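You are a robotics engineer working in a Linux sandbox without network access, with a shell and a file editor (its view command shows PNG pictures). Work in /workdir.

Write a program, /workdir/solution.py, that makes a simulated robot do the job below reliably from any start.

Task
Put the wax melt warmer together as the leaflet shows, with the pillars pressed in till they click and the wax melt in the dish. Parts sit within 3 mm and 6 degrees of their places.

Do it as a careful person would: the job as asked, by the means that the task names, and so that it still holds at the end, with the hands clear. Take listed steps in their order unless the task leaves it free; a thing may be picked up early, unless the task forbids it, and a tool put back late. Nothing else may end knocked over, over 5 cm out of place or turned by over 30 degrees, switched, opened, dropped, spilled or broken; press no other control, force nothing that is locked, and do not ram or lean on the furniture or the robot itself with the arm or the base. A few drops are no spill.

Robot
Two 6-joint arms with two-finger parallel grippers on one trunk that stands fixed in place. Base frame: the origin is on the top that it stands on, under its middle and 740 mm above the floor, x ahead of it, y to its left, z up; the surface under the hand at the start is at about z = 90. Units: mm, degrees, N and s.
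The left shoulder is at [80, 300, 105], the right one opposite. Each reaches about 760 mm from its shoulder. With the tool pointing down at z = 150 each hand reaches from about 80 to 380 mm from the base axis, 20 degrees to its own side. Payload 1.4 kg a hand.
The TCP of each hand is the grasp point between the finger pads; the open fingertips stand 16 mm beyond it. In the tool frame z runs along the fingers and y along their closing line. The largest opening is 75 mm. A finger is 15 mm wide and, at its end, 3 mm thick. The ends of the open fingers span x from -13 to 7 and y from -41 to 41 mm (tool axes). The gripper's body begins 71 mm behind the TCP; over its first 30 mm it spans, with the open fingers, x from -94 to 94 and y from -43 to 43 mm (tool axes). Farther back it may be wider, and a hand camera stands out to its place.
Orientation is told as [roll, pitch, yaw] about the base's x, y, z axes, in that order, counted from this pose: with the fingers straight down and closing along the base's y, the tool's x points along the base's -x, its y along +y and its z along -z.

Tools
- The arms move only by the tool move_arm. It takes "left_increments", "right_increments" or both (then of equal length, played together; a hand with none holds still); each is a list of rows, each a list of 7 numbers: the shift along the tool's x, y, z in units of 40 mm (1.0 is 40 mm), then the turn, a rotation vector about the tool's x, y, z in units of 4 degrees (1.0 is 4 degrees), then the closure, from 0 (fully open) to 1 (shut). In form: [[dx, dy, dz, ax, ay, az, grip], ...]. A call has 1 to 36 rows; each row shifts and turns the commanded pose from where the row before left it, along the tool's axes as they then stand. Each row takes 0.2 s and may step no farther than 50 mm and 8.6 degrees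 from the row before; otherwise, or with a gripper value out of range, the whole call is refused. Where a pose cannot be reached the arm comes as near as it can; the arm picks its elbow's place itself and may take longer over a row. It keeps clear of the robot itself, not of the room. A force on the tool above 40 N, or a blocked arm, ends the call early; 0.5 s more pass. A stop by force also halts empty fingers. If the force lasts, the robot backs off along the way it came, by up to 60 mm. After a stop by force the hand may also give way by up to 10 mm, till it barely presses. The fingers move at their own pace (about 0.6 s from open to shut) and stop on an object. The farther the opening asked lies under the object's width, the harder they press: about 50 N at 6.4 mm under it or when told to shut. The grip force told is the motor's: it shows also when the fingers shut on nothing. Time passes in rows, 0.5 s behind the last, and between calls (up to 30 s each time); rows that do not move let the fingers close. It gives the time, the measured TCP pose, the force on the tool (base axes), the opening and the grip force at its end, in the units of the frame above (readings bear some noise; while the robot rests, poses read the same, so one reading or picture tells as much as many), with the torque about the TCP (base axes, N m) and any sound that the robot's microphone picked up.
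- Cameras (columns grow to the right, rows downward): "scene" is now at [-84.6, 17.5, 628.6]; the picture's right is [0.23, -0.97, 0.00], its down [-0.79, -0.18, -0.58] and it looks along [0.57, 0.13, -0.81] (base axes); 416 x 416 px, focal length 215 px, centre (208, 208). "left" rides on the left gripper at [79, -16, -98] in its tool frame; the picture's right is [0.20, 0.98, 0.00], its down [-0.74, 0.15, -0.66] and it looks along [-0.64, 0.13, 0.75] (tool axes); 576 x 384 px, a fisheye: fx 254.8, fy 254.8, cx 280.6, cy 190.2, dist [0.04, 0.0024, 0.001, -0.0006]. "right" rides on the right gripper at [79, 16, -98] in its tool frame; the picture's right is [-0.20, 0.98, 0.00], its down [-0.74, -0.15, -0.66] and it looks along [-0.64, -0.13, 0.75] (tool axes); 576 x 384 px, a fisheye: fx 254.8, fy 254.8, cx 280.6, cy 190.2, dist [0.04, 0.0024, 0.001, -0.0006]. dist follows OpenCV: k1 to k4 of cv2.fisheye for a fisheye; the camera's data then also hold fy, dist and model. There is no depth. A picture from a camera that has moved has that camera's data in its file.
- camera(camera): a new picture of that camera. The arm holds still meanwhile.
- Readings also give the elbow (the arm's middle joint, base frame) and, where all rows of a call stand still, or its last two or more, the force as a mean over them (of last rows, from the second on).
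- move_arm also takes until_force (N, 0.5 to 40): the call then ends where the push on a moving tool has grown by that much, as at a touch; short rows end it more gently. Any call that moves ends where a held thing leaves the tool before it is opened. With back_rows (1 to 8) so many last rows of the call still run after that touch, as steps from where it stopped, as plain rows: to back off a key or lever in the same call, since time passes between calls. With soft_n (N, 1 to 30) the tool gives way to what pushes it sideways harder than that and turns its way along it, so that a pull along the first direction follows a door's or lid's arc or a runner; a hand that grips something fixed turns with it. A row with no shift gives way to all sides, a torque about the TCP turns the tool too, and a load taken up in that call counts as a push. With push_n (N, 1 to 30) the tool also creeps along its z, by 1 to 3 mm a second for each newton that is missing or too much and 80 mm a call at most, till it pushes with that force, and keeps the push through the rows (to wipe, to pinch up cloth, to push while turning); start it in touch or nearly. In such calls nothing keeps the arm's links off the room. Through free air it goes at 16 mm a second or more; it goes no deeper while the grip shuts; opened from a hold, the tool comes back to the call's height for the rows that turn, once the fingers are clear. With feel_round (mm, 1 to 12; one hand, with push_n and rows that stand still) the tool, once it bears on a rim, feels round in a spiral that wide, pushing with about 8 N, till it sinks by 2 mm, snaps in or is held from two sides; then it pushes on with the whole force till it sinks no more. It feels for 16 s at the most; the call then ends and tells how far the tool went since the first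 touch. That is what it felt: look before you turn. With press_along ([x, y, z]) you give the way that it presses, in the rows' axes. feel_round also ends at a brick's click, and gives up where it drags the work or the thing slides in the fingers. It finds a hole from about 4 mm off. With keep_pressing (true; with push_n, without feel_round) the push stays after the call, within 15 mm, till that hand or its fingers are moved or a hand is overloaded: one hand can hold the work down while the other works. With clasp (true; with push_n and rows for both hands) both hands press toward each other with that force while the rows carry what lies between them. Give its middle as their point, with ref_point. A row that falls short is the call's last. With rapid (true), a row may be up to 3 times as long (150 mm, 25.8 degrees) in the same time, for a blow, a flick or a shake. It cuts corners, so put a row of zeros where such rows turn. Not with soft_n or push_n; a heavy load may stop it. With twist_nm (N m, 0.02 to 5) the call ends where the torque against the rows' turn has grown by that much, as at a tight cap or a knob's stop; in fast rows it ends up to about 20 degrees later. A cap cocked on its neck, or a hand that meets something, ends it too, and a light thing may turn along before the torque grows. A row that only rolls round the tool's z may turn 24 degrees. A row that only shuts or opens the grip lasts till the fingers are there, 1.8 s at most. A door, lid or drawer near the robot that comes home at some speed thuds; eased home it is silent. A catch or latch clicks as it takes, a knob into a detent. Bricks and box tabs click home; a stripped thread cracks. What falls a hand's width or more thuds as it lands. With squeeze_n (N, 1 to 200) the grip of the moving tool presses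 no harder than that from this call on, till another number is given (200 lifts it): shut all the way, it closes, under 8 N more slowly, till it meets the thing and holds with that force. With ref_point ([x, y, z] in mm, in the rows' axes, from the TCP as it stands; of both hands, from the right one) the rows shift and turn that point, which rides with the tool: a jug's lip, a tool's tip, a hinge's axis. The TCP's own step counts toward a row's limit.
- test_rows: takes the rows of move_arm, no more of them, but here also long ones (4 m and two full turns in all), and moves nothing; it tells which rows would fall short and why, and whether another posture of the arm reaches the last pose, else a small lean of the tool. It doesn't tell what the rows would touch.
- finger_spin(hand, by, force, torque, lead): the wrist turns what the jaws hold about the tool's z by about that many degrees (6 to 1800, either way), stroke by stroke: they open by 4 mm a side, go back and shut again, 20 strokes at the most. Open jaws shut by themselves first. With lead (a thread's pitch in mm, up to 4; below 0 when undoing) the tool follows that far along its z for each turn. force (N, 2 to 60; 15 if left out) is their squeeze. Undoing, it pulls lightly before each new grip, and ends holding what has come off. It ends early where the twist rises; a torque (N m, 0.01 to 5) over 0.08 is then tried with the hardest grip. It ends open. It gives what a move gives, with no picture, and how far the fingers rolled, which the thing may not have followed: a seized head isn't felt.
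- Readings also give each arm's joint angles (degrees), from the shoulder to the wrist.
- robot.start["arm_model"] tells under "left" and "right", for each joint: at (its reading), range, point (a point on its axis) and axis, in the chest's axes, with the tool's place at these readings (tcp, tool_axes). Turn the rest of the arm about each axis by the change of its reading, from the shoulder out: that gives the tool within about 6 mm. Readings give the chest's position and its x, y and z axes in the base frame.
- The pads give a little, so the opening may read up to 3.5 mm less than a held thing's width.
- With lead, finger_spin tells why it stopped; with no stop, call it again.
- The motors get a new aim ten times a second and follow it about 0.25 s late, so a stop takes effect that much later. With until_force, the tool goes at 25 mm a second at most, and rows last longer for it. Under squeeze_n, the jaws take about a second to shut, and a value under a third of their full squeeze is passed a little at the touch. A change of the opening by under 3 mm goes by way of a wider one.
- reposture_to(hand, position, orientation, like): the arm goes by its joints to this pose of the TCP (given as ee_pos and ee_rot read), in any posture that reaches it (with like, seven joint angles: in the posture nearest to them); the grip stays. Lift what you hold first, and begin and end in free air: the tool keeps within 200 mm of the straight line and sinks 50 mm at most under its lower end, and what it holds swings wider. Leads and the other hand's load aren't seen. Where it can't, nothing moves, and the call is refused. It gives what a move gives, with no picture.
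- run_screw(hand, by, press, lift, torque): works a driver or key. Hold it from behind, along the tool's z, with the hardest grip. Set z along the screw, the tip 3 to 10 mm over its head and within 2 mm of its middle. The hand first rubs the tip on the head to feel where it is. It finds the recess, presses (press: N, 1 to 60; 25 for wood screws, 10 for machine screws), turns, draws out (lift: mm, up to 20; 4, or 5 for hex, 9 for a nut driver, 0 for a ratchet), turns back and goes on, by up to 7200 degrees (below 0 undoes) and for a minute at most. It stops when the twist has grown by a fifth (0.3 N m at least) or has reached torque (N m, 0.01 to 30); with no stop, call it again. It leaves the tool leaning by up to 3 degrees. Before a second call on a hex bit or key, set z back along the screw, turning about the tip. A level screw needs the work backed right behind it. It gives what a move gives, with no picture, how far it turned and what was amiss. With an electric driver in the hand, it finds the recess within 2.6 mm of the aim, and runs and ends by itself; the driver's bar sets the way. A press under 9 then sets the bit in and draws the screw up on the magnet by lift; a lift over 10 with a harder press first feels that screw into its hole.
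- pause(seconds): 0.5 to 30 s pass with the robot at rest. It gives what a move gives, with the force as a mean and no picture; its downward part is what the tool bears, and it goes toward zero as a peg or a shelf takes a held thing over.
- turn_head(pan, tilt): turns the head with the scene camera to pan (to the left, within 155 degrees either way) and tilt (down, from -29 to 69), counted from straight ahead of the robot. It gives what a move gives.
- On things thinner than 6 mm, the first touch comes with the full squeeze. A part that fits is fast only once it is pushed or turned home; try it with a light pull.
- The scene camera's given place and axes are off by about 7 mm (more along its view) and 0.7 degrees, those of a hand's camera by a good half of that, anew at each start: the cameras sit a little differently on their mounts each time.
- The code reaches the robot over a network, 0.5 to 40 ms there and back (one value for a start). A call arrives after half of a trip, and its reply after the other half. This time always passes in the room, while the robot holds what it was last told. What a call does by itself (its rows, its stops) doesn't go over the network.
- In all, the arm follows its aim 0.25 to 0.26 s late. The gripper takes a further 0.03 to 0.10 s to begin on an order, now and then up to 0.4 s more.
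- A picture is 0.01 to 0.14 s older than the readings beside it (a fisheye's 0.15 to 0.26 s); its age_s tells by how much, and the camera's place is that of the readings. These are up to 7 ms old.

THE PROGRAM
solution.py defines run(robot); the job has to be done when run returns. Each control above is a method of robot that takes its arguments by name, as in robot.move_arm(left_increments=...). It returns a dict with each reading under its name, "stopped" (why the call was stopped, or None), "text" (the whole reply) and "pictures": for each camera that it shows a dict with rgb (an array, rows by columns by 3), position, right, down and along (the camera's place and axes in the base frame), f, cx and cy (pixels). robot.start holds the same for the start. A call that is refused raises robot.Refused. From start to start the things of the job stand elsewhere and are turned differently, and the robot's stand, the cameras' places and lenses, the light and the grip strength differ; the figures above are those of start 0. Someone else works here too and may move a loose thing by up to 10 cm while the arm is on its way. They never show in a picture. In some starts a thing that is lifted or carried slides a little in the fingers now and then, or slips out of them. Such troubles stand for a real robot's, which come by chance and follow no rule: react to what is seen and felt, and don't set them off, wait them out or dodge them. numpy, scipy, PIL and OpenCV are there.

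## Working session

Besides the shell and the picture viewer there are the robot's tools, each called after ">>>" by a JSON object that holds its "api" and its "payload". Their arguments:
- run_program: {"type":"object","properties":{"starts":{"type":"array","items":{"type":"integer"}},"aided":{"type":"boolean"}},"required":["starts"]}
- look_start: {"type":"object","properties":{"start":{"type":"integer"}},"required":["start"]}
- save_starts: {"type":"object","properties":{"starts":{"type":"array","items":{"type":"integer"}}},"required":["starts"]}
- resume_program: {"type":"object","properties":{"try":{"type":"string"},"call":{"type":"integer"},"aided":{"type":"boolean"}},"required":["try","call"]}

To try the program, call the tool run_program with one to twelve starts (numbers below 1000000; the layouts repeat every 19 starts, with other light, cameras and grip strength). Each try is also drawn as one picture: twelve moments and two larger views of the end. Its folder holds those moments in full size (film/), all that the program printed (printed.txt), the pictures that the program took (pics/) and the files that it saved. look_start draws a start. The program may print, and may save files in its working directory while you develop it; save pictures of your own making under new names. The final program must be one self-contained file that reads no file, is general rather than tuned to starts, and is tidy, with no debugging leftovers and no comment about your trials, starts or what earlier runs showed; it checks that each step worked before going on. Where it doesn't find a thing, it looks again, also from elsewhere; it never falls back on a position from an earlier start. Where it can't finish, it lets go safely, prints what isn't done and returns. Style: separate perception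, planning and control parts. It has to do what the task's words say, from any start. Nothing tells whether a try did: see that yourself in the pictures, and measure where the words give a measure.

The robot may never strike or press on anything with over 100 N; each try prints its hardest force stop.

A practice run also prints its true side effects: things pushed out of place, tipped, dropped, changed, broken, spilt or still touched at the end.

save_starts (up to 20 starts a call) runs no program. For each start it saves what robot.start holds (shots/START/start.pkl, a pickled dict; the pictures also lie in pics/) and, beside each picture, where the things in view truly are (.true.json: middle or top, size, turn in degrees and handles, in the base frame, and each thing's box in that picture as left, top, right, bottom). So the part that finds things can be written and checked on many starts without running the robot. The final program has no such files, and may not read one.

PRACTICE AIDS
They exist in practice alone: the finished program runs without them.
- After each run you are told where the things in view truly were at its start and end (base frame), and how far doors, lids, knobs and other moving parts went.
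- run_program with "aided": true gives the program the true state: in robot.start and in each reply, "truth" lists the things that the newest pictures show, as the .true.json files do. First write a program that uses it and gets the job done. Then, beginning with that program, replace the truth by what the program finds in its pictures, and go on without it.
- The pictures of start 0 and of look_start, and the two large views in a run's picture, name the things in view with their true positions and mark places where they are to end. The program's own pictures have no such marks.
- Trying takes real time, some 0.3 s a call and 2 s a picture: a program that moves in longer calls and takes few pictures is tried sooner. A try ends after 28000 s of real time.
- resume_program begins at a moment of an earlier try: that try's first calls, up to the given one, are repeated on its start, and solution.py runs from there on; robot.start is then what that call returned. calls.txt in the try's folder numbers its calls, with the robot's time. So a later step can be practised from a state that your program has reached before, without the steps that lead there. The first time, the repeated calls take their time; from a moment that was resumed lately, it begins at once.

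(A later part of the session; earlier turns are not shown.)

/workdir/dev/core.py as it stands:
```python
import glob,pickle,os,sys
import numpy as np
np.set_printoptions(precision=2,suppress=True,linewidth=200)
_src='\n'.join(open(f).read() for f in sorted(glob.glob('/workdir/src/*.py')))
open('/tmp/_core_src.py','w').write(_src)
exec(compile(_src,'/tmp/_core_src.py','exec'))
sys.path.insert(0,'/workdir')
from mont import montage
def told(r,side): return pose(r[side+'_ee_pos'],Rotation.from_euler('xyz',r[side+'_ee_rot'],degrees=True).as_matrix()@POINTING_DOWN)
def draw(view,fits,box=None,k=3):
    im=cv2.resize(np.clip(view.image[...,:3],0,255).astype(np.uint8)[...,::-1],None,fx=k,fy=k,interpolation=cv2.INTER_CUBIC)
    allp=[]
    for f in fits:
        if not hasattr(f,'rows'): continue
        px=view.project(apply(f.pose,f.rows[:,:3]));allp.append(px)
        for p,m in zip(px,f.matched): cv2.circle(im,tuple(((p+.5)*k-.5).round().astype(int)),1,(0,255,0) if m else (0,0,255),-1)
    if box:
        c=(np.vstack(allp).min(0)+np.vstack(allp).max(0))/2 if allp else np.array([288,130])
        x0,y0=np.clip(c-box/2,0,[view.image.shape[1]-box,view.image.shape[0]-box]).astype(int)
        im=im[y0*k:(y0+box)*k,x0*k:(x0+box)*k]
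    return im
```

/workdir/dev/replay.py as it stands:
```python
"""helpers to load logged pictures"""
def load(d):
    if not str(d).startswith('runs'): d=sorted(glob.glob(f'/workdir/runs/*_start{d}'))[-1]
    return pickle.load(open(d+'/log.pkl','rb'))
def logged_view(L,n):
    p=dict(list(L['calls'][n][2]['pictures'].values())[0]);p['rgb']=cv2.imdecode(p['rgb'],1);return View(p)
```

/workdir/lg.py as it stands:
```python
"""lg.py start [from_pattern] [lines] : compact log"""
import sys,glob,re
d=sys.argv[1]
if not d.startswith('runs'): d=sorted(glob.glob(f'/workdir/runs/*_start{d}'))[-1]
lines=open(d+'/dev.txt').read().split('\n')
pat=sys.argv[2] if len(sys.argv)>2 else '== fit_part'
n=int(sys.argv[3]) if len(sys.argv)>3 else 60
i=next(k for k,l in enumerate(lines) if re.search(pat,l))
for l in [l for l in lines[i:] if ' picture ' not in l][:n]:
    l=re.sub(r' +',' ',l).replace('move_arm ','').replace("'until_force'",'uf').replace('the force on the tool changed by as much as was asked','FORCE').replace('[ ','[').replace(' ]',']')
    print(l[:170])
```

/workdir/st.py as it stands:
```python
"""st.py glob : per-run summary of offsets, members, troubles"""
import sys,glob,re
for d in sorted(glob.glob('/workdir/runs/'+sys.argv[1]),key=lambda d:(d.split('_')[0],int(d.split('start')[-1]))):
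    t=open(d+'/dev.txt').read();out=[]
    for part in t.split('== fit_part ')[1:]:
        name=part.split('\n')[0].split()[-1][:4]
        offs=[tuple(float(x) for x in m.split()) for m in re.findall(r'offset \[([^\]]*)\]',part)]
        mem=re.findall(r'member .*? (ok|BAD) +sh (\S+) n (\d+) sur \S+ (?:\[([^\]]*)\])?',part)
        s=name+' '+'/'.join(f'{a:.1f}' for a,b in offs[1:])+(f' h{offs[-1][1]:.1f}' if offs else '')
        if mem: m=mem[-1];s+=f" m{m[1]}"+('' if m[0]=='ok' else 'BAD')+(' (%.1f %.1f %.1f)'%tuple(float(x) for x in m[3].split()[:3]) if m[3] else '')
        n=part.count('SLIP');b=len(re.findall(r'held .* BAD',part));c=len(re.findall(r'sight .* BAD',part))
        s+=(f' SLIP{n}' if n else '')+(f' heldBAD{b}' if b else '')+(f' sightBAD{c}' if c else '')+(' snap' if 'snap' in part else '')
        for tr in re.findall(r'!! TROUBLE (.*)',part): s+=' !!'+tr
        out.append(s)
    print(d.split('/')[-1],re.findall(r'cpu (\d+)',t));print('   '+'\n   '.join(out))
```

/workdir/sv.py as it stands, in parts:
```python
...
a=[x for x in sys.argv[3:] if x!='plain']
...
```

```bash
cd /workdir; export OMP_NUM_THREADS=1; python3 - <<'E'
import pickle,glob
d=glob.glob('runs/013*_start4')[0]
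L=pickle.load(open(d+'/log.pkl','rb'))
for i,(n,kw,r) in enumerate(L['calls']):
    if 'heard' in r: print(i,n,r['heard'])
for i in range(108,122):
    n,kw,r=L['calls'][i]
    print(i,n,{k:v for k,v in kw.items() if 'incr' not in k},r.get('left_ee_pos'),r.get('left_force'),r.get('heard'),list(r.keys()) if i in(110,111,112) else '')
print(L['calls'][1][2]['text'])
E
ls runs | tail -5; ls runs/013*_start4
```

```text
79 move_arm snap
114 pause snap
148 move_arm snap
108 pause {'seconds': 0.5} [242.1, 265.0, 110.8] [0.1, 0.1, -0.6] None 
109 camera {'camera': 'left'} None None None 
110 move_arm {} [242.6, 265.6, 109.3] [-1.0, -0.4, -1.5] None ['stopped', 'text', 'time_s', 'left_ee_pos', 'left_ee_rot', 'left_force', 'left_wrist_torque', 'left_gripper_width', 'left_gripper_force', 'left_joint angles', 'left_elbow', 'right_ee_pos', 'right_ee_rot', 'right_force', 'right_wrist_torque', 'right_gripper_width', 'right_gripper_force', 'right_joint angles', 'right_elbow', "left joints allow a turn about the tool's z of", 'chest position', 'chest axes', 'head pan, tilt', 'truth', 'pictures']
111 pause {'seconds': 0.5} [242.6, 265.7, 109.3] [-0.6, 0.4, -0.8] None ['stopped', 'text', 'time_s', 'left_ee_pos', 'left_ee_rot', 'left_force', 'left_mean force', 'left_wrist_torque', 'left_gripper_width', 'left_gripper_force', 'left_joint angles', 'left_elbow', 'right_ee_pos', 'right_ee_rot', 'right_force', 'right_mean force', 'right_wrist_torque', 'right_gripper_width', 'right_gripper_force', 'right_joint angles', 'right_elbow', 'chest position', 'chest axes', 'head pan, tilt', 'truth', 'pictures']
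112 camera {'camera': 'left'} None None None ['stopped', 'text', 'taken', 'truth', 'pictures']
113 move_arm {'until_force': 11.0} [242.8, 265.8, 94.8] [-1.0, -0.1, 4.0] None 
114 pause {'seconds': 0.5} [242.9, 265.7, 94.1] [0.7, 0.7, 1.8] snap 
115 camera {'camera': 'left'} None None None 
116 move_arm {'until_force': 20.0} [243.1, 265.8, 93.8] [-2.1, -0.3, 4.1] None 
117 move_arm {'until_force': 34.0} [240.4, 265.6, 89.1] [-2.2, 2.6, 29.2] None 
118 move_arm {} [242.1, 265.4, 92.3] [-1.2, 0.8, 15.2] None 
119 pause {'seconds': 0.5} [242.1, 265.4, 92.3] [-0.1, 1.1, 15.5] None 
120 camera {'camera': 'left'} None None None 
121 move_arm {} [241.3, 265.4, 89.3] [0.7, 0.2, 1.4] None 
time_s: 1.0
left_ee_pos: [399.8, 297.5, 131.7]
left_ee_rot: [-0.2, -0.4, 0.1]
left_force: [-0.1, -0.2, 0.5]
left_wrist_torque: [-0.01, -0.03, 0.02]
left_gripper_width: 74.8
left_gripper_force: 0.1
left_joint angles: [0.3, 25.0, 0.0, 72.5, 82.2, 89.8, 0.4]
left_elbow: [191.7, 297.4, 346.0]
right_ee_pos: [397.2, -298.1, 159.4]
right_ee_rot: [0.1, -8.9, 0.4]
right_force: [-0.4, -0.6, -1.9]
right_wrist_torque: [-0.02, -0.03, 0.0]
right_gripper_width: 74.9
right_gripper_force: 0.1
right_joint angles: [0.3, 16.6, 0.0, 76.7, 77.7, 89.9, -0.1]
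right_elbow: [154.4, -297.6, 360.7]
right joints allow a turn about the tool's z of: [120.0, -120.0]
chest position: [-0.0, -0.1, 104.9]
chest axes: [[1.0, 0.0, 0.0], [0.0, 1.0, 0.0], [0.0, 0.0, 1.0]]
head pan, tilt: [23.5, 59.4]
012_start7
012_start8
013_start0
013_start1
013_start4
calls.txt
dev.txt
film
film.png
log.pkl
pics
printed.txt
solution.py
```

>>> {"api": "run_program", "payload": {"starts": [6,9,10,11,12,13], "aided": true}}

```text
start 6: the program ran to its end; ended at 69 s after 29 calls; force stops 0; side effects: none; picture: runs/014_start6/film.png
truly, at the start (base frame, mm): slate base middle [506.0, -217.0, 11.0], turned 83.0 degrees; tealight middle [269.0, 335.0, 8.0], turned 54.0 degrees; dish ring middle [240.0, -50.0, 5.0], turned 96.0 degrees; melt dish middle [379.0, -81.0, 16.0], turned -122.0 degrees; wax melt middle [374.0, 395.0, 10.0], turned 94.0 degrees; brass pillar middle [378.0, 211.0, 60.0], turned -63.0 degrees; brass pillar middle [399.0, 171.0, 60.0], turned -63.0 degrees; brass pillar middle [419.0, 131.0, 60.0], turned -63.0 degrees; pillar rack middle [399.0, 171.0, 11.0], turned -63.0 degrees; warmer leaflet middle [617.0, 309.0, 133.0], turned -89.0 degrees
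truly, at the end (base frame, mm): slate base middle [506.0, -217.0, 11.0], turned 83.0 degrees; tealight middle [269.0, 335.0, 8.0], turned 54.0 degrees; dish ring middle [240.0, -50.0, 5.0], turned 96.0 degrees; melt dish middle [379.0, -81.0, 16.0], turned -122.0 degrees; wax melt middle [374.0, 395.0, 10.0], turned 94.0 degrees; brass pillar middle [378.0, 211.0, 60.0], turned -63.0 degrees; brass pillar middle [399.0, 171.0, 60.0], turned -63.0 degrees; brass pillar middle [419.0, 131.0, 60.0], turned -63.0 degrees; pillar rack middle [399.0, 171.0, 11.0], turned -63.0 degrees; warmer leaflet middle [617.0, 309.0, 133.0], turned -89.0 degrees
<run_path>.Trouble: the tealight is out of reach

start 9: the program ran to its end; ended at 323 s after 259 calls; force stops 0; side effects: none; picture: runs/014_start9/film.png
truly, at the start (base frame, mm): slate base middle [351.0, 405.0, 11.0], turned -35.0 degrees; tealight middle [436.0, 139.0, 8.0], turned -100.0 degrees; dish ring middle [262.0, 215.0, 5.0], turned 66.0 degrees; melt dish middle [468.0, -55.0, 16.0], turned 57.0 degrees; wax melt middle [492.0, 177.0, 10.0], turned -139.0 degrees; brass pillar middle [560.0, 321.0, 60.0], turned -134.0 degrees; brass pillar middle [529.0, 289.0, 60.0], turned -134.0 degrees; brass pillar middle [498.0, 256.0, 60.0], turned -134.0 degrees; pillar rack middle [529.0, 289.0, 11.0], turned -134.0 degrees; warmer leaflet middle [714.0, 158.0, 133.0], turned -137.0 degrees; second window handle middle [590.0, -228.0, 487.0], turned to 0.0 degrees (shut 0.0, open 90.0)
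truly, at the end (base frame, mm): slate base middle [351.0, 405.0, 11.0], turned -35.0 degrees; tealight middle [351.0, 406.0, 25.0], turned -56.0 degrees; dish ring middle [352.0, 406.0, 105.0], turned 85.0 degrees; melt dish middle [352.0, 406.0, 114.0], turned 120.0 degrees; wax melt middle [352.0, 405.0, 123.0], turned -102.0 degrees; brass pillar middle [309.0, 409.0, 60.0], turned -112.0 degrees; brass pillar middle [370.0, 367.0, 60.0], turned -150.0 degrees; pillar rack middle [529.0, 289.0, 11.0], turned -134.0 degrees
truly, parts that move: second window handle turns from 0 (shut) to 90 (open) degrees: 0 at the start, 0 to 0 on the way, 0 at the end

start 10: the program ran to its end; ended at 220 s after 179 calls; force stops 0; side effects: warmer ring is still touched; picture: runs/014_start10/film.png
truly, at the start (base frame, mm): slate base middle [241.0, 165.0, 11.0], turned -47.0 degrees; tealight middle [364.0, 277.0, 8.0], turned 108.0 degrees; dish ring middle [84.0, -88.0, 5.0], turned 49.0 degrees; melt dish middle [413.0, -61.0, 16.0], turned -86.0 degrees; wax melt middle [242.0, 376.0, 10.0], turned -78.0 degrees; brass pillar middle [474.0, 154.0, 60.0], turned -124.0 degrees; brass pillar middle [449.0, 117.0, 60.0], turned -124.0 degrees; brass pillar middle [424.0, 80.0, 60.0], turned -124.0 degrees; pillar rack middle [449.0, 117.0, 11.0], turned -124.0 degrees; warmer leaflet middle [655.0, 88.0, 133.0], turned -139.0 degrees
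truly, at the end (base frame, mm): slate base middle [242.0, 165.0, 11.0], turned -46.0 degrees; tealight middle [242.0, 165.0, 25.0], turned 77.0 degrees; dish ring middle [86.0, -88.0, 17.0], turned 50.0 degrees; melt dish middle [413.0, -61.0, 16.0], turned -86.0 degrees; brass pillar middle [200.0, 176.0, 60.0], turned -130.0 degrees; brass pillar middle [272.0, 194.0, 60.0], turned -126.0 degrees; brass pillar middle [252.0, 123.0, 60.0], turned -136.0 degrees; pillar rack middle [449.0, 117.0, 11.0], turned -124.0 degrees
truly, parts that move: second window handle turns from 0 (shut) to 90 (open) degrees: 0 at the start, 0 to 0 on the way, 0 at the end
<run_path>.Trouble: no clear way for the left hand

start 11: the program ran to its end; ended at 329 s after 251 calls; force stops 0; side effects: none; picture: runs/014_start11/film.png
truly, at the start (base frame, mm): slate base middle [147.0, -37.0, 11.0], turned 9.0 degrees; tealight middle [301.0, 131.0, 8.0], turned -122.0 degrees; dish ring middle [334.0, -171.0, 5.0], turned 103.0 degrees; melt dish middle [424.0, -48.0, 16.0], turned 63.0 degrees; wax melt middle [230.0, 289.0, 10.0], turned -48.0 degrees; brass pillar middle [403.0, 254.0, 60.0], turned -91.0 degrees; brass pillar middle [402.0, 209.0, 60.0], turned -91.0 degrees; brass pillar middle [401.0, 164.0, 60.0], turned -91.0 degrees; pillar rack middle [402.0, 209.0, 11.0], turned -91.0 degrees; warmer leaflet middle [594.0, 269.0, 133.0], turned -94.0 degrees
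truly, at the end (base frame, mm): slate base middle [147.0, -37.0, 11.0], turned 9.0 degrees; dish ring middle [147.0, -37.0, 105.0], turned 129.0 degrees; melt dish middle [148.0, -37.0, 114.0], turned 99.0 degrees; wax melt middle [146.0, -38.0, 123.0], turned -151.0 degrees; brass pillar middle [187.0, -53.0, 60.0], turned -152.0 degrees; brass pillar middle [113.0, -64.0, 60.0], turned -157.0 degrees; brass pillar middle [140.0, 5.0, 60.0], turned -143.0 degrees; pillar rack middle [402.0, 209.0, 11.0], turned -91.0 degrees; warmer leaflet middle [594.0, 269.0, 133.0], turned -94.0 degrees

start 12: the program ran to its end; ended at 304 s after 256 calls; force stops 0; side effects: none; picture: runs/014_start12/film.png
truly, at the start (base frame, mm): slate base middle [308.0, 307.0, 11.0], turned -79.0 degrees; tealight middle [340.0, 156.0, 8.0], turned 37.0 degrees; dish ring middle [219.0, 97.0, 5.0], turned 22.0 degrees; melt dish middle [301.0, -53.0, 16.0], turned -88.0 degrees; wax melt middle [462.0, 384.0, 10.0], turned 53.0 degrees; brass pillar middle [562.0, 342.0, 60.0], turned -128.0 degrees; brass pillar middle [534.0, 307.0, 60.0], turned -128.0 degrees; brass pillar middle [506.0, 272.0, 60.0], turned -128.0 degrees; second window handle middle [555.0, -193.0, 487.0], turned to 0.0 degrees (shut 0.0, open 90.0)
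truly, at the end (base frame, mm): slate base middle [304.0, 306.0, 11.0], turned -79.0 degrees; tealight middle [303.0, 306.0, 25.0], turned 66.0 degrees; dish ring middle [304.0, 306.0, 105.0], turned 41.0 degrees; melt dish middle [305.0, 306.0, 114.0], turned -31.0 degrees; wax melt middle [304.0, 307.0, 123.0], turned 73.0 degrees; brass pillar middle [276.0, 338.0, 60.0], turned -123.0 degrees; brass pillar middle [290.0, 265.0, 60.0], turned -121.0 degrees; brass pillar middle [346.0, 314.0, 60.0], turned -122.0 degrees; pillar rack middle [534.0, 307.0, 11.0], turned -128.0 degrees; second window handle middle [555.0, -193.0, 487.0], turned to 0.0 degrees (shut 0.0, open 90.0)
truly, parts that move: second window handle turns from 0 (shut) to 90 (open) degrees: 0 at the start, 0 to 0 on the way, 0 at the end

start 13: the program ran to its end; ended at 251 s after 193 calls; force stops 0; side effects: none; picture: runs/014_start13/film.png
truly, at the start (base frame, mm): slate base middle [271.0, 321.0, 11.0], turned -147.0 degrees; tealight middle [284.0, 81.0, 8.0], turned -176.0 degrees; dish ring middle [116.0, 86.0, 5.0], turned -145.0 degrees; melt dish middle [338.0, 6.0, 16.0], turned -63.0 degrees; wax melt middle [402.0, 372.0, 10.0], turned 66.0 degrees; brass pillar middle [475.0, 346.0, 60.0], turned -119.0 degrees; brass pillar middle [454.0, 306.0, 60.0], turned -119.0 degrees; brass pillar middle [432.0, 267.0, 60.0], turned -119.0 degrees; pillar rack middle [454.0, 306.0, 11.0], turned -119.0 degrees; warmer leaflet middle [640.0, 258.0, 133.0], turned -134.0 degrees; second window handle middle [555.0, -263.0, 487.0], turned to 0.0 degrees (shut 0.0, open 90.0)
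truly, at the end (base frame, mm): slate base middle [271.0, 321.0, 11.0], turned -147.0 degrees; tealight middle [270.0, 322.0, 25.0], turned -124.0 degrees; melt dish middle [338.0, 6.0, 16.0], turned -63.0 degrees; wax melt middle [402.0, 372.0, 10.0], turned 66.0 degrees; brass pillar middle [294.0, 285.0, 60.0], turned -107.0 degrees; pillar rack middle [454.0, 306.0, 11.0], turned -119.0 degrees; warmer leaflet middle [640.0, 258.0, 133.0], turned -134.0 degrees; second window handle middle [555.0, -263.0, 487.0], turned to 0.0 degrees (shut 0.0, open 90.0)
truly, parts that move: second window handle turns from 0 (shut) to 90 (open) degrees: 0 at the start, 0 to 0 on the way, 0 at the end
<run_path>.Trouble: the melt dish is not where it was
```

```bash
cd /workdir; python3 st.py '014*'; python3 lg.py 10 'fit_part dish ring' 30; python3 lg.py 13 'fit_part melt dish' 30
```

```text
014_start6 ['32']
   teal  !!the tealight is out of reach
014_start9 ['57']
   teal 1.1/0.1/0.9 h-0.5 m1.00 (-0.1 -0.2 -0.1)
   pill 1.4/0.3/0.9/1.7 h-0.5 m1.00 (0.0 -0.1 -0.2) snap
   pill 1.4/0.4/1.3/2.0 h-0.3 m1.00 (0.5 0.2 -0.1) snap
   pill 0.5/1.8/1.8 h-0.1 m0.88 (0.3 -0.4 -0.2) snap
   ring 1.1/0.8/0.5 h0.4 m0.85 (-0.0 -0.1 0.0)
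   dish 1.4/0.7/0.7 h-0.1 m0.70 (0.6 -0.8 0.1)
   melt 0.7/0.6 h-0.9 m0.87 (1.7 0.5 -0.0)
014_start10 ['50']
   teal 0.8/0.6 h0.4 m0.98 (0.2 -0.2 0.3)
   pill 1.1/1.6/1.3/0.7/0.7/1.0 h-1.4 m0.94 (-0.1 0.1 -0.1) snap
   pill 1.3/0.7/1.8/1.2 h-0.8 m1.00 (0.1 -0.4 -0.2) snap
   pill 0.9/0.8/1.4/1.8 h-0.9 m1.00 (-0.1 0.1 -0.1) snap
   ring  !!no clear way for the left hand
014_start11 ['56']
   teal 0.9/0.7 h0.0 m0.94 (-0.1 -0.7 0.3)
   pill 0.3/0.8/0.7 h-0.7 m0.96 (0.3 -0.9 -0.5) snap
   pill 1.3/0.8/1.7/1.2 h-1.3 m0.96 (-0.0 0.5 -0.1) snap
   pill 1.4/0.9/0.5/1.8/1.1 h-1.4 m0.96 (0.2 -0.2 -0.4) snap
   ring 0.9/1.0/0.8/0.6 h0.3 m0.84 (0.0 0.0 -0.1)
   dish 0.8/0.6 h-0.1 m0.90 (0.2 0.5 0.5)
   melt 0.7/1.2 h0.5 m0.84 (0.3 1.7 -0.1)
014_start12 ['55']
   teal 1.9/0.2/0.7 h-0.5 m1.00 (0.1 -0.2 0.1)
   pill 0.5/1.8/2.1 h-0.3 m1.00 (0.2 -0.2 -0.4) snap
   pill 1.1/0.3/6.9/5.6 h-10.7 m1.00 (-0.5 0.3 -0.3) SLIP1 snap
   pill 2.0/1.0/1.0/0.8/2.5/2.5 h-0.6 m1.00 (-0.0 0.1 -0.4) SLIP1 snap
   ring 0.4/0.7 h-0.1 m0.83 (0.0 -0.0 -0.1)
   dish 0.3/0.2 h0.5 m0.75 (-0.6 -0.3 0.8) heldBAD1
   melt 0.7/1.1 h-1.4 m0.89 (-0.3 -1.5 -0.1)
014_start13 ['50']
   teal 0.5/0.5 h0.4 m1.00 (0.0 -0.2 0.1)
   pill 0.5/2.2/2.8 h-1.0 m0.95 (0.2 -0.5 -0.4) snap
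   pill 1.1/1.1/1.0/0.9/2.3/1.8 h0.2 m0.96 (-0.3 0.5 -0.1) snap
   pill 0.9/0.5/1.7/1.2 h-0.6 m0.96 (-0.6 0.8 -0.1) snap
   ring 0.7/1.1 h0.3 m0.88 (-0.0 -0.0 -0.0)
   dish  sightBAD1 !!the melt dish is not where it was
== fit_part dish ring 
 plan left 1.5 [-71. 10. -1.]
 plan right 3.2 [38. 25. 1.]
== take left dish ring 
#166 left n=1 t=202.4 [199.9, 181.9, 133.3] F [0.8, -0.9, 0.1] w 49.8 0.1 
 plan left 1.5 [-71. 10. -1.]
#167 left n=31 t=210.5 [121.7, -67.1, 66.3] F [-0.4, -0.6, 1.4] w 49.8 0.0 
 sight #169 dish ring ok sh 0.85 n 142 sur 1.5 [87.1 -88.47 -0.1] yaw 169.1 tilt 0.1
#170 left n=5 t=213.2 [124.9, -71.9, 34.7] F [-1.5, 2.7, -0.1] w 49.8 0.0 
 sight #172 dish ring ok sh 0.82 n 127 sur 0.7 [87.05 -88.6 -0.05] yaw 169.1 tilt 0.1
#173 left n=2 t=215.3 [124.8, -74.9, 22.7] F [-0.1, 0.5, -0.2] w 49.8 0.0 
 sight #175 dish ring ok sh 0.82 n 122 sur 0.9 [86.27 -88.58 0.05] yaw 168.9 tilt 0.1
#176 left n=2 t=218.1 {'squeeze_n': 45.0} [124.5, -74.4, 22.2] F [-0.2, 2.7, 0.0] w 30.9 40.9 
#177 left n=3 t=219.2 [124.9, -74.6, 35.6] F [0.3, -0.3, -2.3] w 30.9 42.3 
 held dish ring ok sh 0.81 n 136 sur 1.1 [-0.51 0.91 -0.08 -0.26 0.06 -0.94]
== put left 
!! TROUBLE no clear way for the left hand
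Traceback (most recent call last):
 File "solution.py", line 1698, in run
 try: _run(Recorder(robot))
 ~~~~^^^^^^^^^^^^^^^^^
 File "solution.py", line 1625, in run
 Assembler(robot).run()
 ~~~~~~~~~~~~~~~~~~~~^^
 File "solution.py", line 1620, in run
 self.fit_part(shape, seat)
 ~~~~~~~~~~~~~^^^^^^^^^^^^^
 File "solution.py", line 1686, in new
 say(f"== {name}",*[getattr(x,'side',None) or getattr(x,'name',None) or getattr(getattr(x,'shape',None),'name','') for x in a]);return old(s,*a,**k)
 ~~~^^^^^^^^^^
== fit_part melt dish 
 plan left 1.3 [-47. 15. 1.]
 plan right inf None
== take left melt dish 
#190 left n=1 t=244.4 [249.7, 353.4, 159.2] F [-1.4, 0.4, -0.7] w 75.1 0.1 
 plan left 1.3 [-47. 15. 1.]
#191 left n=26 t=250.3 [327.3, 10.1, 80.1] F [-2.7, 2.3, -0.8] w 75.1 0.1 
 sight #193 melt dish BAD sh 0.48 n 45 sur 2.1 
 search melt dish [(0.19, [333.0, 10.0]), (0.13, [428.0, 158.0]), (0.13, [458.0, 130.0])]
!! TROUBLE the melt dish is not where it was
Traceback (most recent call last):
 File "solution.py", line 1698, in run
 try: _run(Recorder(robot))
 ~~~~^^^^^^^^^^^^^^^^^
 File "solution.py", line 1625, in run
 Assembler(robot).run()
 ~~~~~~~~~~~~~~~~~~~~^^
 File "solution.py", line 1620, in run
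 self.fit_part(shape, seat)
 ~~~~~~~~~~~~~^^^^^^^^^^^^^
 File "solution.py", line 1686, in new
 say(f"== {name}",*[getattr(x,'side',None) or getattr(x,'name',None) or getattr(getattr(x,'shape',None),'name','') for x in a]);return old(s,*a,**k)
 ~~~^^^^^^^^^^
 File "solution.py", line 1612, in fit_part
 self.take(arm, thing, member, stand.pose @ seat)
 ~~~~~~~~~^^^^^^^^^^^^^^^^^^^^^^^^^^^^^^^^^^^^^^^
 File "solution.py", line 1686, in new
 say(f"== {name}",*[getattr(x,'side',None) or getattr(x,'name',None) or getattr(getattr(x,'shape',None),'name','') for x in a]);return old(s,*a,**k)
 ~~~^^^^^^^^^^
 File "solution.py", line 1515, in take
```

>>> {"api": "run_program", "payload": {"starts": [14,15,16,17,18], "aided": true}}

```text
start 14: the program ran to its end; ended at 341 s after 262 calls; force stops 0; side effects: none; picture: runs/015_start14/film.png
truly, at the start (base frame, mm): slate base middle [504.0, 475.0, 11.0], turned 48.0 degrees; tealight middle [341.0, 378.0, 8.0], turned -16.0 degrees; dish ring middle [295.0, 99.0, 5.0], turned -58.0 degrees; melt dish middle [420.0, -15.0, 16.0], turned 6.0 degrees; wax melt middle [354.0, 240.0, 10.0], turned -155.0 degrees; brass pillar middle [464.0, 359.0, 60.0], turned -142.0 degrees; brass pillar middle [429.0, 331.0, 60.0], turned -142.0 degrees; brass pillar middle [394.0, 303.0, 60.0], turned -142.0 degrees; pillar rack middle [429.0, 331.0, 11.0], turned -142.0 degrees; warmer leaflet middle [628.0, 229.0, 133.0], turned -137.0 degrees; second window handle middle [555.0, -193.0, 487.0], turned to 0.0 degrees (shut 0.0, open 90.0)
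truly, at the end (base frame, mm): slate base middle [504.0, 475.0, 11.0], turned 47.0 degrees; tealight middle [504.0, 476.0, 25.0], turned -40.0 degrees; dish ring middle [504.0, 475.0, 105.0], turned 47.0 degrees; melt dish middle [504.0, 476.0, 114.0], turned 71.0 degrees; wax melt middle [504.0, 476.0, 123.0], turned -121.0 degrees; brass pillar middle [494.0, 433.0, 60.0], turned -133.0 degrees; brass pillar middle [472.0, 504.0, 60.0], turned -136.0 degrees; brass pillar middle [545.0, 488.0, 60.0], turned -123.0 degrees; pillar rack middle [429.0, 331.0, 11.0], turned -142.0 degrees; warmer leaflet middle [628.0, 229.0, 133.0], turned -137.0 degrees; second window handle middle [555.0, -193.0, 487.0], turned to 0.0 degrees (shut 0.0, open 90.0)
truly, parts that move: second window handle turns from 0 (shut) to 90 (open) degrees: 0 at the start, 0 to 0 on the way, 0 at the end

start 15: the program ran to its end; ended at 280 s after 202 calls; force stops 0; side effects: none; picture: runs/015_start15/film.png
truly, at the start (base frame, mm): slate base middle [261.0, -1.0, 11.0], turned 164.0 degrees; tealight middle [369.0, 437.0, 8.0], turned 49.0 degrees; dish ring middle [346.0, 165.0, 5.0], turned -23.0 degrees; melt dish middle [138.0, 196.0, 16.0], turned 81.0 degrees; wax melt middle [453.0, 345.0, 10.0], turned -24.0 degrees; brass pillar middle [521.0, 309.0, 60.0], turned -114.0 degrees; brass pillar middle [503.0, 268.0, 60.0], turned -114.0 degrees; brass pillar middle [484.0, 227.0, 60.0], turned -114.0 degrees; pillar rack middle [503.0, 268.0, 11.0], turned -114.0 degrees; warmer leaflet middle [632.0, 118.0, 133.0], turned -135.0 degrees; second window handle middle [520.0, -228.0, 487.0], turned to 0.0 degrees (shut 0.0, open 90.0)
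truly, at the end (base frame, mm): slate base middle [261.0, -1.0, 11.0], turned 164.0 degrees; tealight middle [261.0, 0.0, 25.0], turned -32.0 degrees; dish ring middle [262.0, -1.0, 105.0], turned -76.0 degrees; melt dish middle [138.0, 196.0, 16.0], turned 81.0 degrees; wax melt middle [453.0, 345.0, 10.0], turned -24.0 degrees; brass pillar middle [232.0, 30.0, 60.0], turned -174.0 degrees; brass pillar middle [303.0, 10.0, 60.0], turned -146.0 degrees; brass pillar middle [249.0, -42.0, 60.0], turned -165.0 degrees; pillar rack middle [503.0, 268.0, 11.0], turned -114.0 degrees; warmer leaflet middle [632.0, 118.0, 133.0], turned -135.0 degrees
truly, parts that move: second window handle turns from 0 (shut) to 90 (open) degrees: 0 at the start, 0 to 0 on the way, 0 at the end
<run_path>.Trouble: the fingers missed the melt dish

start 16: the program ran to its end; ended at 305 s after 247 calls; force stops 0; side effects: none; picture: runs/015_start16/film.png
truly, at the start (base frame, mm): slate base middle [325.0, 163.0, 11.0], turned 159.0 degrees; tealight middle [600.0, 328.0, 8.0], turned 161.0 degrees; dish ring middle [156.0, 2.0, 5.0], turned 52.0 degrees; melt dish middle [311.0, -28.0, 16.0], turned -137.0 degrees; wax melt middle [443.0, 294.0, 10.0], turned 89.0 degrees; brass pillar middle [562.0, 224.0, 60.0], turned -131.0 degrees; brass pillar middle [532.0, 190.0, 60.0], turned -131.0 degrees; brass pillar middle [503.0, 156.0, 60.0], turned -131.0 degrees; pillar rack middle [532.0, 190.0, 11.0], turned -131.0 degrees; warmer leaflet middle [718.0, 129.0, 133.0], turned -134.0 degrees; second window handle middle [555.0, -263.0, 487.0], turned to 0.0 degrees (shut 0.0, open 90.0)
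truly, at the end (base frame, mm): slate base middle [325.0, 164.0, 11.0], turned 158.0 degrees; tealight middle [325.0, 164.0, 25.0], turned 129.0 degrees; dish ring middle [325.0, 164.0, 105.0], turned 39.0 degrees; melt dish middle [326.0, 164.0, 114.0], turned -112.0 degrees; wax melt middle [326.0, 163.0, 123.0], turned 61.0 degrees; brass pillar middle [299.0, 197.0, 60.0], turned -147.0 degrees; brass pillar middle [310.0, 124.0, 60.0], turned -138.0 degrees; brass pillar middle [368.0, 170.0, 60.0], turned -121.0 degrees; pillar rack middle [532.0, 190.0, 11.0], turned -131.0 degrees; second window handle middle [555.0, -263.0, 487.0], turned to 0.0 degrees (shut 0.0, open 90.0)
truly, parts that move: second window handle turns from 0 (shut) to 90 (open) degrees: 0 at the start, 0 to 0 on the way, 0 at the end

start 17: the program ran to its end; ended at 269 s after 205 calls; force stops 0; side effects: none; picture: runs/015_start17/film.png
truly, at the start (base frame, mm): slate base middle [169.0, -97.0, 11.0], turned -110.0 degrees; tealight middle [175.0, 115.0, 8.0], turned -33.0 degrees; dish ring middle [421.0, -81.0, 5.0], turned 125.0 degrees; melt dish middle [342.0, -269.0, 16.0], turned 119.0 degrees; wax melt middle [264.0, 174.0, 10.0], turned 145.0 degrees; brass pillar middle [372.0, 224.0, 60.0], turned -87.0 degrees; brass pillar middle [375.0, 179.0, 60.0], turned -87.0 degrees; brass pillar middle [377.0, 134.0, 60.0], turned -87.0 degrees; warmer leaflet middle [551.0, 236.0, 133.0], turned -92.0 degrees; pillar rack middle [375.0, 179.0, 11.0], turned -87.0 degrees
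truly, at the end (base frame, mm): slate base middle [171.0, -97.0, 11.0], turned -109.0 degrees; tealight middle [171.0, -97.0, 25.0], turned -51.0 degrees; dish ring middle [171.0, -98.0, 105.0], turned 131.0 degrees; melt dish middle [342.0, -269.0, 16.0], turned 119.0 degrees; wax melt middle [264.0, 174.0, 10.0], turned 145.0 degrees; brass pillar middle [212.0, -112.0, 60.0], turned -159.0 degrees; brass pillar middle [138.0, -125.0, 60.0], turned -161.0 degrees; brass pillar middle [163.0, -55.0, 60.0], turned -135.0 degrees; pillar rack middle [374.0, 179.0, 11.0], turned -87.0 degrees; warmer leaflet middle [551.0, 236.0, 133.0], turned -92.0 degrees
<run_path>.Trouble: the melt dish is not where it was

start 18: the program ran to its end; ended at 340 s after 278 calls; force stops 0; side effects: none; picture: runs/015_start18/film.png
truly, at the start (base frame, mm): slate base middle [380.0, 177.0, 11.0], turned -125.0 degrees; tealight middle [216.0, 420.0, 8.0], turned 179.0 degrees; dish ring middle [183.0, 182.0, 5.0], turned -133.0 degrees; melt dish middle [234.0, 13.0, 16.0], turned 28.0 degrees; wax melt middle [257.0, 349.0, 10.0], turned -45.0 degrees; brass pillar middle [501.0, 344.0, 60.0], turned -144.0 degrees; brass pillar middle [465.0, 317.0, 60.0], turned -144.0 degrees; pillar rack middle [501.0, 344.0, 11.0], turned -144.0 degrees
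truly, at the end (base frame, mm): slate base middle [380.0, 177.0, 11.0], turned -125.0 degrees; tealight middle [381.0, 178.0, 25.0], turned 120.0 degrees; dish ring middle [381.0, 177.0, 105.0], turned -125.0 degrees; melt dish middle [381.0, 177.0, 114.0], turned 65.0 degrees; wax melt middle [381.0, 178.0, 123.0], turned -83.0 degrees; brass pillar middle [341.0, 159.0, 60.0], turned -180.0 degrees; brass pillar middle [384.0, 220.0, 60.0], turned -179.0 degrees; brass pillar middle [415.0, 152.0, 60.0], turned 175.0 degrees; pillar rack middle [501.0, 344.0, 11.0], turned -144.0 degrees; second window handle middle [555.0, -193.0, 487.0], turned to 0.0 degrees (shut 0.0, open 90.0)
truly, parts that move: second window handle turns from 0 (shut) to 90 (open) degrees: 0 at the start, 0 to 0 on the way, 0 at the end
```

```bash
cd /workdir; python3 st.py '015*'; python3 lg.py 15 'fit_part melt dish' 16; python3 lg.py 17 'fit_part melt dish' 10; cat sv.py geo.py
```

```text
015_start14 ['61']
   teal 2.3/1.9/0.7/0.8 h0.6 m0.97 (0.4 -0.3 0.2)
   pill 2.7/0.6/1.2/2.5 h0.1 m1.00 (-0.1 0.1 -0.1) snap
   pill 2.1/1.0/0.5/1.2/1.5 h-0.7 m0.96 (-0.9 0.4 0.0) snap
   pill 2.9/0.9/0.8/1.9/2.0 h-0.5 m0.96 (-1.0 -0.0 -0.1) snap
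   ring 1.3/0.2/0.3 h1.6 m0.80 (0.1 -0.0 0.0)
   dish 1.4/0.3/0.6 h2.1 m0.61 (0.4 -0.4 0.1)
   melt 0.6/0.8 h-0.9 m0.97 (1.1 -1.3 -0.3)
015_start15 ['53']
   teal 0.5/0.4 h-0.2 m1.00 (-0.1 -0.2 -0.3)
   pill 0.8/2.7/2.6 h-0.1 m0.98 (-0.5 0.8 0.0) SLIP1 snap
   pill 1.2/0.8/1.9/2.4 h-0.0 m1.00 (0.1 0.4 -0.1) snap
   pill 1.2/0.9/2.0/2.0 h-0.5 m0.98 (-0.3 0.3 -0.1) snap
   ring 0.9/0.4 h-0.3 m0.98 (0.2 -0.1 0.2)
   dish  !!the fingers missed the melt dish
015_start16 ['62']
   teal 0.8/0.5 h-0.4 m0.92 (0.5 -0.3 0.3)
   pill 1.2/0.6/1.8/2.0 h-0.1 m0.96 (-0.0 0.5 -0.0) snap
   pill 1.8/0.8/2.2/1.8 h-0.1 m0.96 (-0.4 0.5 -0.0) snap
   pill 0.6/2.5/3.4 h-0.4 m0.91 (-0.2 0.3 -0.1) snap
   ring 0.6/0.4 h0.2 m0.97 (0.2 -0.1 0.2) heldBAD2
   dish 0.4/0.4 h1.5 m0.87 (-0.4 -0.3 0.8)
   melt 0.9/0.7/0.4 h-1.0 m1.00 (1.2 -0.2 0.1) heldBAD1
015_start17 ['53']
   teal 1.8/0.9/0.9/0.5/0.3 h-0.6 m0.98 (-0.1 -0.5 0.1)
   pill 2.4/0.7/1.3/1.4 h1.2 m0.96 (-0.0 0.5 -0.1) snap
   pill 1.4/0.5/1.6/1.1 h-0.6 m0.96 (-0.4 0.7 -0.0) snap
   pill 1.4/0.7/3.5/3.1 h-2.8 m0.92 (0.3 0.7 -0.1) SLIP1 snap
   ring 0.3/0.4 h1.3 m0.89 (-0.1 0.1 -0.2)
   dish  sightBAD1 !!the melt dish is not where it was
015_start18 ['62']
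   teal 0.9/0.5/0.9 h-0.1 m0.98 (-0.1 -0.2 0.0)
   pill 1.3/1.1/1.5/0.8/1.7/1.8 h-0.1 m0.93 (1.9 -0.4 -0.6) snap
   pill 0.7/2.2/3.5 h-1.1 m0.98 (-0.1 0.2 -0.1) SLIP1 snap
   pill 2.7/0.6/2.8/2.3 h-0.1 m0.70 (-0.1 -0.1 -0.2) snap
   ring 3.6/2.1/0.3/1.5 h0.0 m0.92 (0.1 -0.1 0.0) SLIP1
   dish 1.4/1.3/1.7/1.4/0.4 h1.6 m0.86 (-0.6 -0.2 0.7)
   melt 4.3/1.9/1.4/1.9/1.5 h0.5 m0.95 (1.1 -0.8 0.2) heldBAD1
== fit_part melt dish 
 plan left inf None
 plan right 4.3 [112. 30. 1.]
#190 left n=26 t=258.7 [254.8, 338.1, 183.7] F [0.9, 0.5, 1.4] w 40.3 0.1 
== take right melt dish 
#191 right n=1 t=259.4 [246.2, -267.8, 185.2] F [1.1, -0.6, 0.3] w 75.0 0.1 
 plan right 4.3 [112. 30. 1.]
#192 right n=36 t=267.8 [131.6, 131.9, 135.4] F [-1.1, -1.7, -0.5] w 75.0 0.1 
#193 right n=3 t=269.0 [132.4, 188.1, 84.9] F [-1.8, -5.0, -2.1] w 75.0 0.2 
 sight #195 melt dish ok sh 0.89 n 84 sur 1.1 [130.99 194.61 0.13] yaw -142.6 tilt 0.1
#196 right n=4 t=271.6 [129.4, 196.8, 67.6] F [0.6, -0.1, 0.8] w 75.0 0.0 {'right hand out of reach, approached as far as the arm can': "row 3 (row 3: the arm would meet 
 sight #198 melt dish ok sh 0.76 n 71 sur 1.0 [130.9 194.75 -0.22] yaw -142.6 tilt 0.2
#199 right n=4 t=273.7 [128.7, 197.4, 66.5] F [1.2, -0.7, 1.0] w 75.0 0.2 {'right hand out of reach, approached as far as the arm can': "row 1 (row 1: the arm would meet 
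 sight #201 melt dish ok sh 0.81 n 77 sur 1.8 [130.5 195.09 -0.48] yaw -142.6 tilt 0.3
#202 right n=2 t=280.3 {'squeeze_n': 22.0} [129.3, 197.7, 65.9] F [0.4, 1.0, -0.5] w 0.0 0.1 
!! TROUBLE the fingers missed the melt dish
== fit_part melt dish 
 plan left 8.7 [-78. 45. 1.]
 plan right 0.9 [7. 15. 1.]
#201 left n=30 t=265.4 [252.3, 326.5, 187.1] F [-1.2, -0.6, -1.8] w 40.8 0.0 
== take right melt dish 
#202 right n=1 t=266.1 [246.4, -268.2, 185.6] F [1.0, 0.0, -0.4] w 75.3 0.2 
 plan right 0.9 [7. 15. 1.]
#203 right n=7 t=268.2 [327.9, -269.3, 73.9] F [-0.5, 1.4, 1.7] w 75.3 0.0 
 sight #205 melt dish BAD sh 0.49 n 47 sur 2.9 
 search melt dish [(0.23, [352.0, -265.0]), (0.1, [399.0, -272.0]), (0.1, [339.0, -317.0])]
"""usage: sv.py run_dir n1,n2,.. [cx cy w h k] [plain]  -> v/sv.png"""
import sys,pickle,cv2,numpy as np,glob
d=sys.argv[1]
if not d.startswith('runs'): d=sorted(glob.glob(f'runs/*_start{d}'))[-1]
L=pickle.load(open(d+'/log.pkl','rb'))
ns=[int(x) for x in sys.argv[2].split(',')]
plain='plain' in sys.argv
a=[x for x in sys.argv[3:] if x!='plain']
cx,cy,w,h,k=(map(float,a[:5]) if len(a)>=5 else (288,192,576,384,1))
ims=[]
for n in ns:
    pics=L['calls'][n][2]['pictures'];p=list(pics.values())[0]
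    im=cv2.imdecode(p['rgb'],1)[...,::-1].copy()
    x0,y0=int(max(cx-w/2,0)),int(max(cy-h/2,0))
    im=cv2.resize(im[y0:y0+int(h),x0:x0+int(w)],None,fx=k,fy=k,interpolation=cv2.INTER_CUBIC)
    if not plain:
        last={}
        for f in L['fits']:
            if f[0]==n: last[f[1]]=f
        for _,name,ok,px,m in last.values():
            for q,mm in zip(px,m):
                c=tuple((((q-(x0,y0))+.5)*k-.5).round().astype(int))
                cv2.circle(im,c,1 if k>=2 else 0,((0,255,0) if ok else (255,255,0)) if mm else (0,0,255),-1)
    cv2.putText(im,str(n),(3,14),0,.5,(0,0,255),1);ims.append(im)
H=max(i.shape[0] for i in ims);W=max(i.shape[1] for i in ims)
cols=max(1,min(len(ims),1400//W));rows=-(-len(ims)//cols)
out=np.zeros((rows*H,cols*W,3),np.uint8)
for i,im in enumerate(ims): out[i//cols*H:i//cols*H+im.shape[0],i%cols*W:i%cols*W+im.shape[1]]=im
cv2.imwrite('v/sv.png',out);print(out.shape)
"""Refines shape parameters from held pictures: maximises matched edges."""
exec(open('dev/core.py').read());exec(open('dev/replay.py').read())
from scipy.optimize import least_squares
def samples(name,runs,per=3):
    out=[]
    for d in runs:
        L=load(d);hs=[h for h in L['held'] if h[1]==name]
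        for h in hs[:per]:
            v=logged_view(L,h[0]);v.fingers=[Solid(n,o) for n,o in h[6]];out.append((v,h[2],h[3],h[5],d,h[0]))
    return out
def refine(S,groups,P,spread,rounds=4,fixed=()):
    """groups(P,eye)-> dict name->rows"""
    poses=[s[1] for s in S];keys=[k for k in P if k not in fixed]
    for it in range(rounds):
        data=[]
        for i,(v,p0,m,_,_,_) in enumerate(S):
            def edges_at(w):
                rows=np.vstack(list(groups(P,inverse(w)[:3,3]).values()));return rows[~hidden(np.zeros(3),apply(w,rows[:,:3]),v.fingers,.5)]
            f=Fit(v,edges_at,poses[i],np.diag(spread)**2,reaches=(3,3,2));poses[i]=f.pose
            eye=inverse(f.pose)[:3,3];G=groups(P,eye);rows=np.vstack(list(G.values()));names=np.concatenate([[k]*len(r) for k,r in G.items()])
            keep=~hidden(np.zeros(3),apply(f.pose,rows[:,:3]),v.fingers,.5)
            found,nrm,con=find_edges(v,moved_edges(f.pose,rows),2.5)
            base=lambda r,w:((v.project(apply(w,r[:,:3]))-found)*nrm).sum(1)
            e=base(rows,f.pose)
            Jp=np.array([(base(rows,f.pose@step_pose(.01*a))-e)/.01 for a in np.eye(6)]).T
            Jk=[]
            for k in keys:
                Q=dict(P);Q[k]+=1e-4;r2=np.vstack(list(groups(Q,eye).values()))
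                Jk.append((base(r2,f.pose)-e)/1e-4 if len(r2)==len(rows) else 0*e)
            w=keep*np.clip((con-2)/10,0,1)/(1+(e/.6)**2)
            data.append((e,Jp,np.array(Jk).T,w,names,keep,con))
        N=np.eye(len(keys))*2.0;g=np.zeros(len(keys))
        for e,Jp,Jk,w,*_ in data:
            A=np.linalg.inv(Jp.T@(Jp*w[:,None])+np.diag(1/np.array(spread)**2)*.2);B=Jk.T@(Jp*w[:,None])
            N+=Jk.T@(Jk*w[:,None])-B@A@B.T;g+=Jk.T@(w*e)-B@A@(Jp.T@(w*e))
        for k,d in zip(keys,-np.linalg.solve(N,g)): P[k]+=d
    print({k:round(float(x),2) for k,x in P.items()})
    e,names,keep,con=[np.concatenate([d[i] for d in data]) for i in (0,4,5,6)]
    for k in dict.fromkeys(names):
        s=keep&(names==k)
        if s.any(): print('  ',k,'n',s.sum()//len(S),'matched %.2f'%np.mean((abs(e[s])<1)&(con[s]>3)),'med %.2f'%np.median(e[s]),'mad %.2f'%np.median(abs(e[s])),'con',int(np.median(con[s])))
    return poses
def ring(P,eye):
    return dict(sil=outline_edges(eye,P['R'],0,P['H'],EITHER),neartop=rim_edges(eye,P['R'],P['H'],-DARK,NEAR_SIDE),
      boreb=rim_edges(eye,P['bb'],0,EITHER,FAR_SIDE),boretn=rim_edges(eye,P['bt'],P['H'],EITHER,NEAR_SIDE),boretf=rim_edges(eye,P['bt'],P['H'],DARK,FAR_SIDE),
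      holes=np.vstack([rim_edges(eye,P['h'],P['H'],DARK,centre=h*P['hc']/43.4,count=24) for h in HOLES]))
def dish(P,eye):
    return dict(inner=rim_edges(eye,P['ri'],P['hi'],DARK,(-1,0)),far=rim_edges(eye,P['ro'],P['ho'],-DARK,FAR_SIDE),
      near=rim_edges(eye,P['rn'],P['hn'],-DARK,(0.1,1)),innear=rim_edges(eye,P['rin'],P['ho'],DARK,(0.1,1)),
      bottom=rim_edges(eye,P['rb'],P['hb'],EITHER,(0.02,1)),wall=wall_edges(eye,P['R'],13,30,EITHER))
def tea(P,eye):
    return dict(warm=rim_edges(eye,P['rw'],P['hw'],WARM),far=rim_edges(eye,P['R'],P['H'],EITHER,FAR_SIDE),bottom=rim_edges(eye,P['rb'],P['hb'],EITHER,(0.02,1)),wall=wall_edges(eye,P['R'],0,16,EITHER))
def melt(P,eye):
    return dict(far=rim_edges(eye,P['rt'],P['H'],PURPLE,FAR_SIDE),bottom=rim_edges(eye,P['rb'],P['hb'],PURPLE,(0.02,1)),wall=wall_edges(eye,P['R'],0,19,PURPLE))
def pillar(P,eye):
    s=np.hypot(*eye[:2])/np.linalg.norm(eye)
    return dict(wall=wall_edges(eye,P['R'],13,88,BRASS),sh=rim_edges(eye,P['R'],P['sh'],WARM,(-.7*s,0),count=36),low=rim_edges(eye,P['R'],P['lo'],WARM,(0,.6*s),count=36),
      tip=rim_edges(eye,P['rt'],P['ht'],WARM,(.3*s,1),count=30),pin=rim_edges(eye,P['rp'],P['hp'],WARM,(-1,-.3*s),count=18))
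if __name__=='__main__':
    runs=sorted(glob.glob('runs/'+sys.argv[1]))
    runs=[r for r in runs if os.path.exists(r+'/log.pkl')]
    which=sys.argv[2:]
    if 'ring' in which: refine(samples('dish ring',runs),ring,dict(R=54.,H=9.,bb=24.4,bt=24.4,h=5.6,hc=43.4),(2,2,2,2,2,3),fixed=('R',))
    if 'dish' in which: refine(samples('melt dish',runs),dish,dict(ri=26.,hi=31.,ro=28.6,ho=31.5,rn=28.8,hn=31.,rin=26.,rb=28.6,hb=10.,R=29.),(2,2,2,1,1,.1),fixed=('R','ho'))
    if 'tea' in which: refine(samples('tealight',runs),tea,dict(rw=18.6,hw=16.,R=19.,H=16.,rb=19.,hb=0.),(2,2,2,1,1,.1),fixed=('R','H'))
    if 'melt' in which: refine(samples('wax melt',runs),melt,dict(rt=14.3,H=19.,rb=14.3,hb=0.,R=14.3),(2,2,2,1,1,.1),fixed=('H','R'))
    if 'pillar' in which: refine(samples('brass pillar',runs,12),pillar,dict(R=7.5,sh=89.,lo=11.,rt=4.8,ht=.8,rp=2.2,hp=98.),(1,1,1,1,1,.1),fixed=('R','hp'))
```

```bash
cd /workdir; export OMP_NUM_THREADS=1; grep -h "out of reach" runs/015_start15/dev.txt | cut -c1-600; rm -f v/sv.png; python3 sv.py 13 193 300 170 260 200 2.5; cp v/sv.png v/a.png;  python3 sv.py 17 205 300 170 260 200 2.5; cp v/sv.png v/b.png; python3 -c "
import cv2,numpy as np
cv2.imwrite('v/sv.png',np.hstack([cv2.imread('v/a.png'),cv2.imread('v/b.png')]))"
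```

```text
#196 move_arm right n=4 t=271.6  [129.4, 196.8, 67.6] F [0.6, -0.1, 0.8] w 75.0 0.0  {'right hand out of reach, approached as far as the arm can': "row 3 (row 3: the arm would meet the robot's body; short by 3.0 mm and 0.0 degrees)"}
#199 move_arm right n=4 t=273.7  [128.7, 197.4, 66.5] F [1.2, -0.7, 1.0] w 75.0 0.2  {'right hand out of reach, approached as far as the arm can': "row 1 (row 1: the arm would meet the robot's body; short by 5.0 mm and 0.0 degrees)"}
(500, 650, 3)
(500, 650, 3)
```

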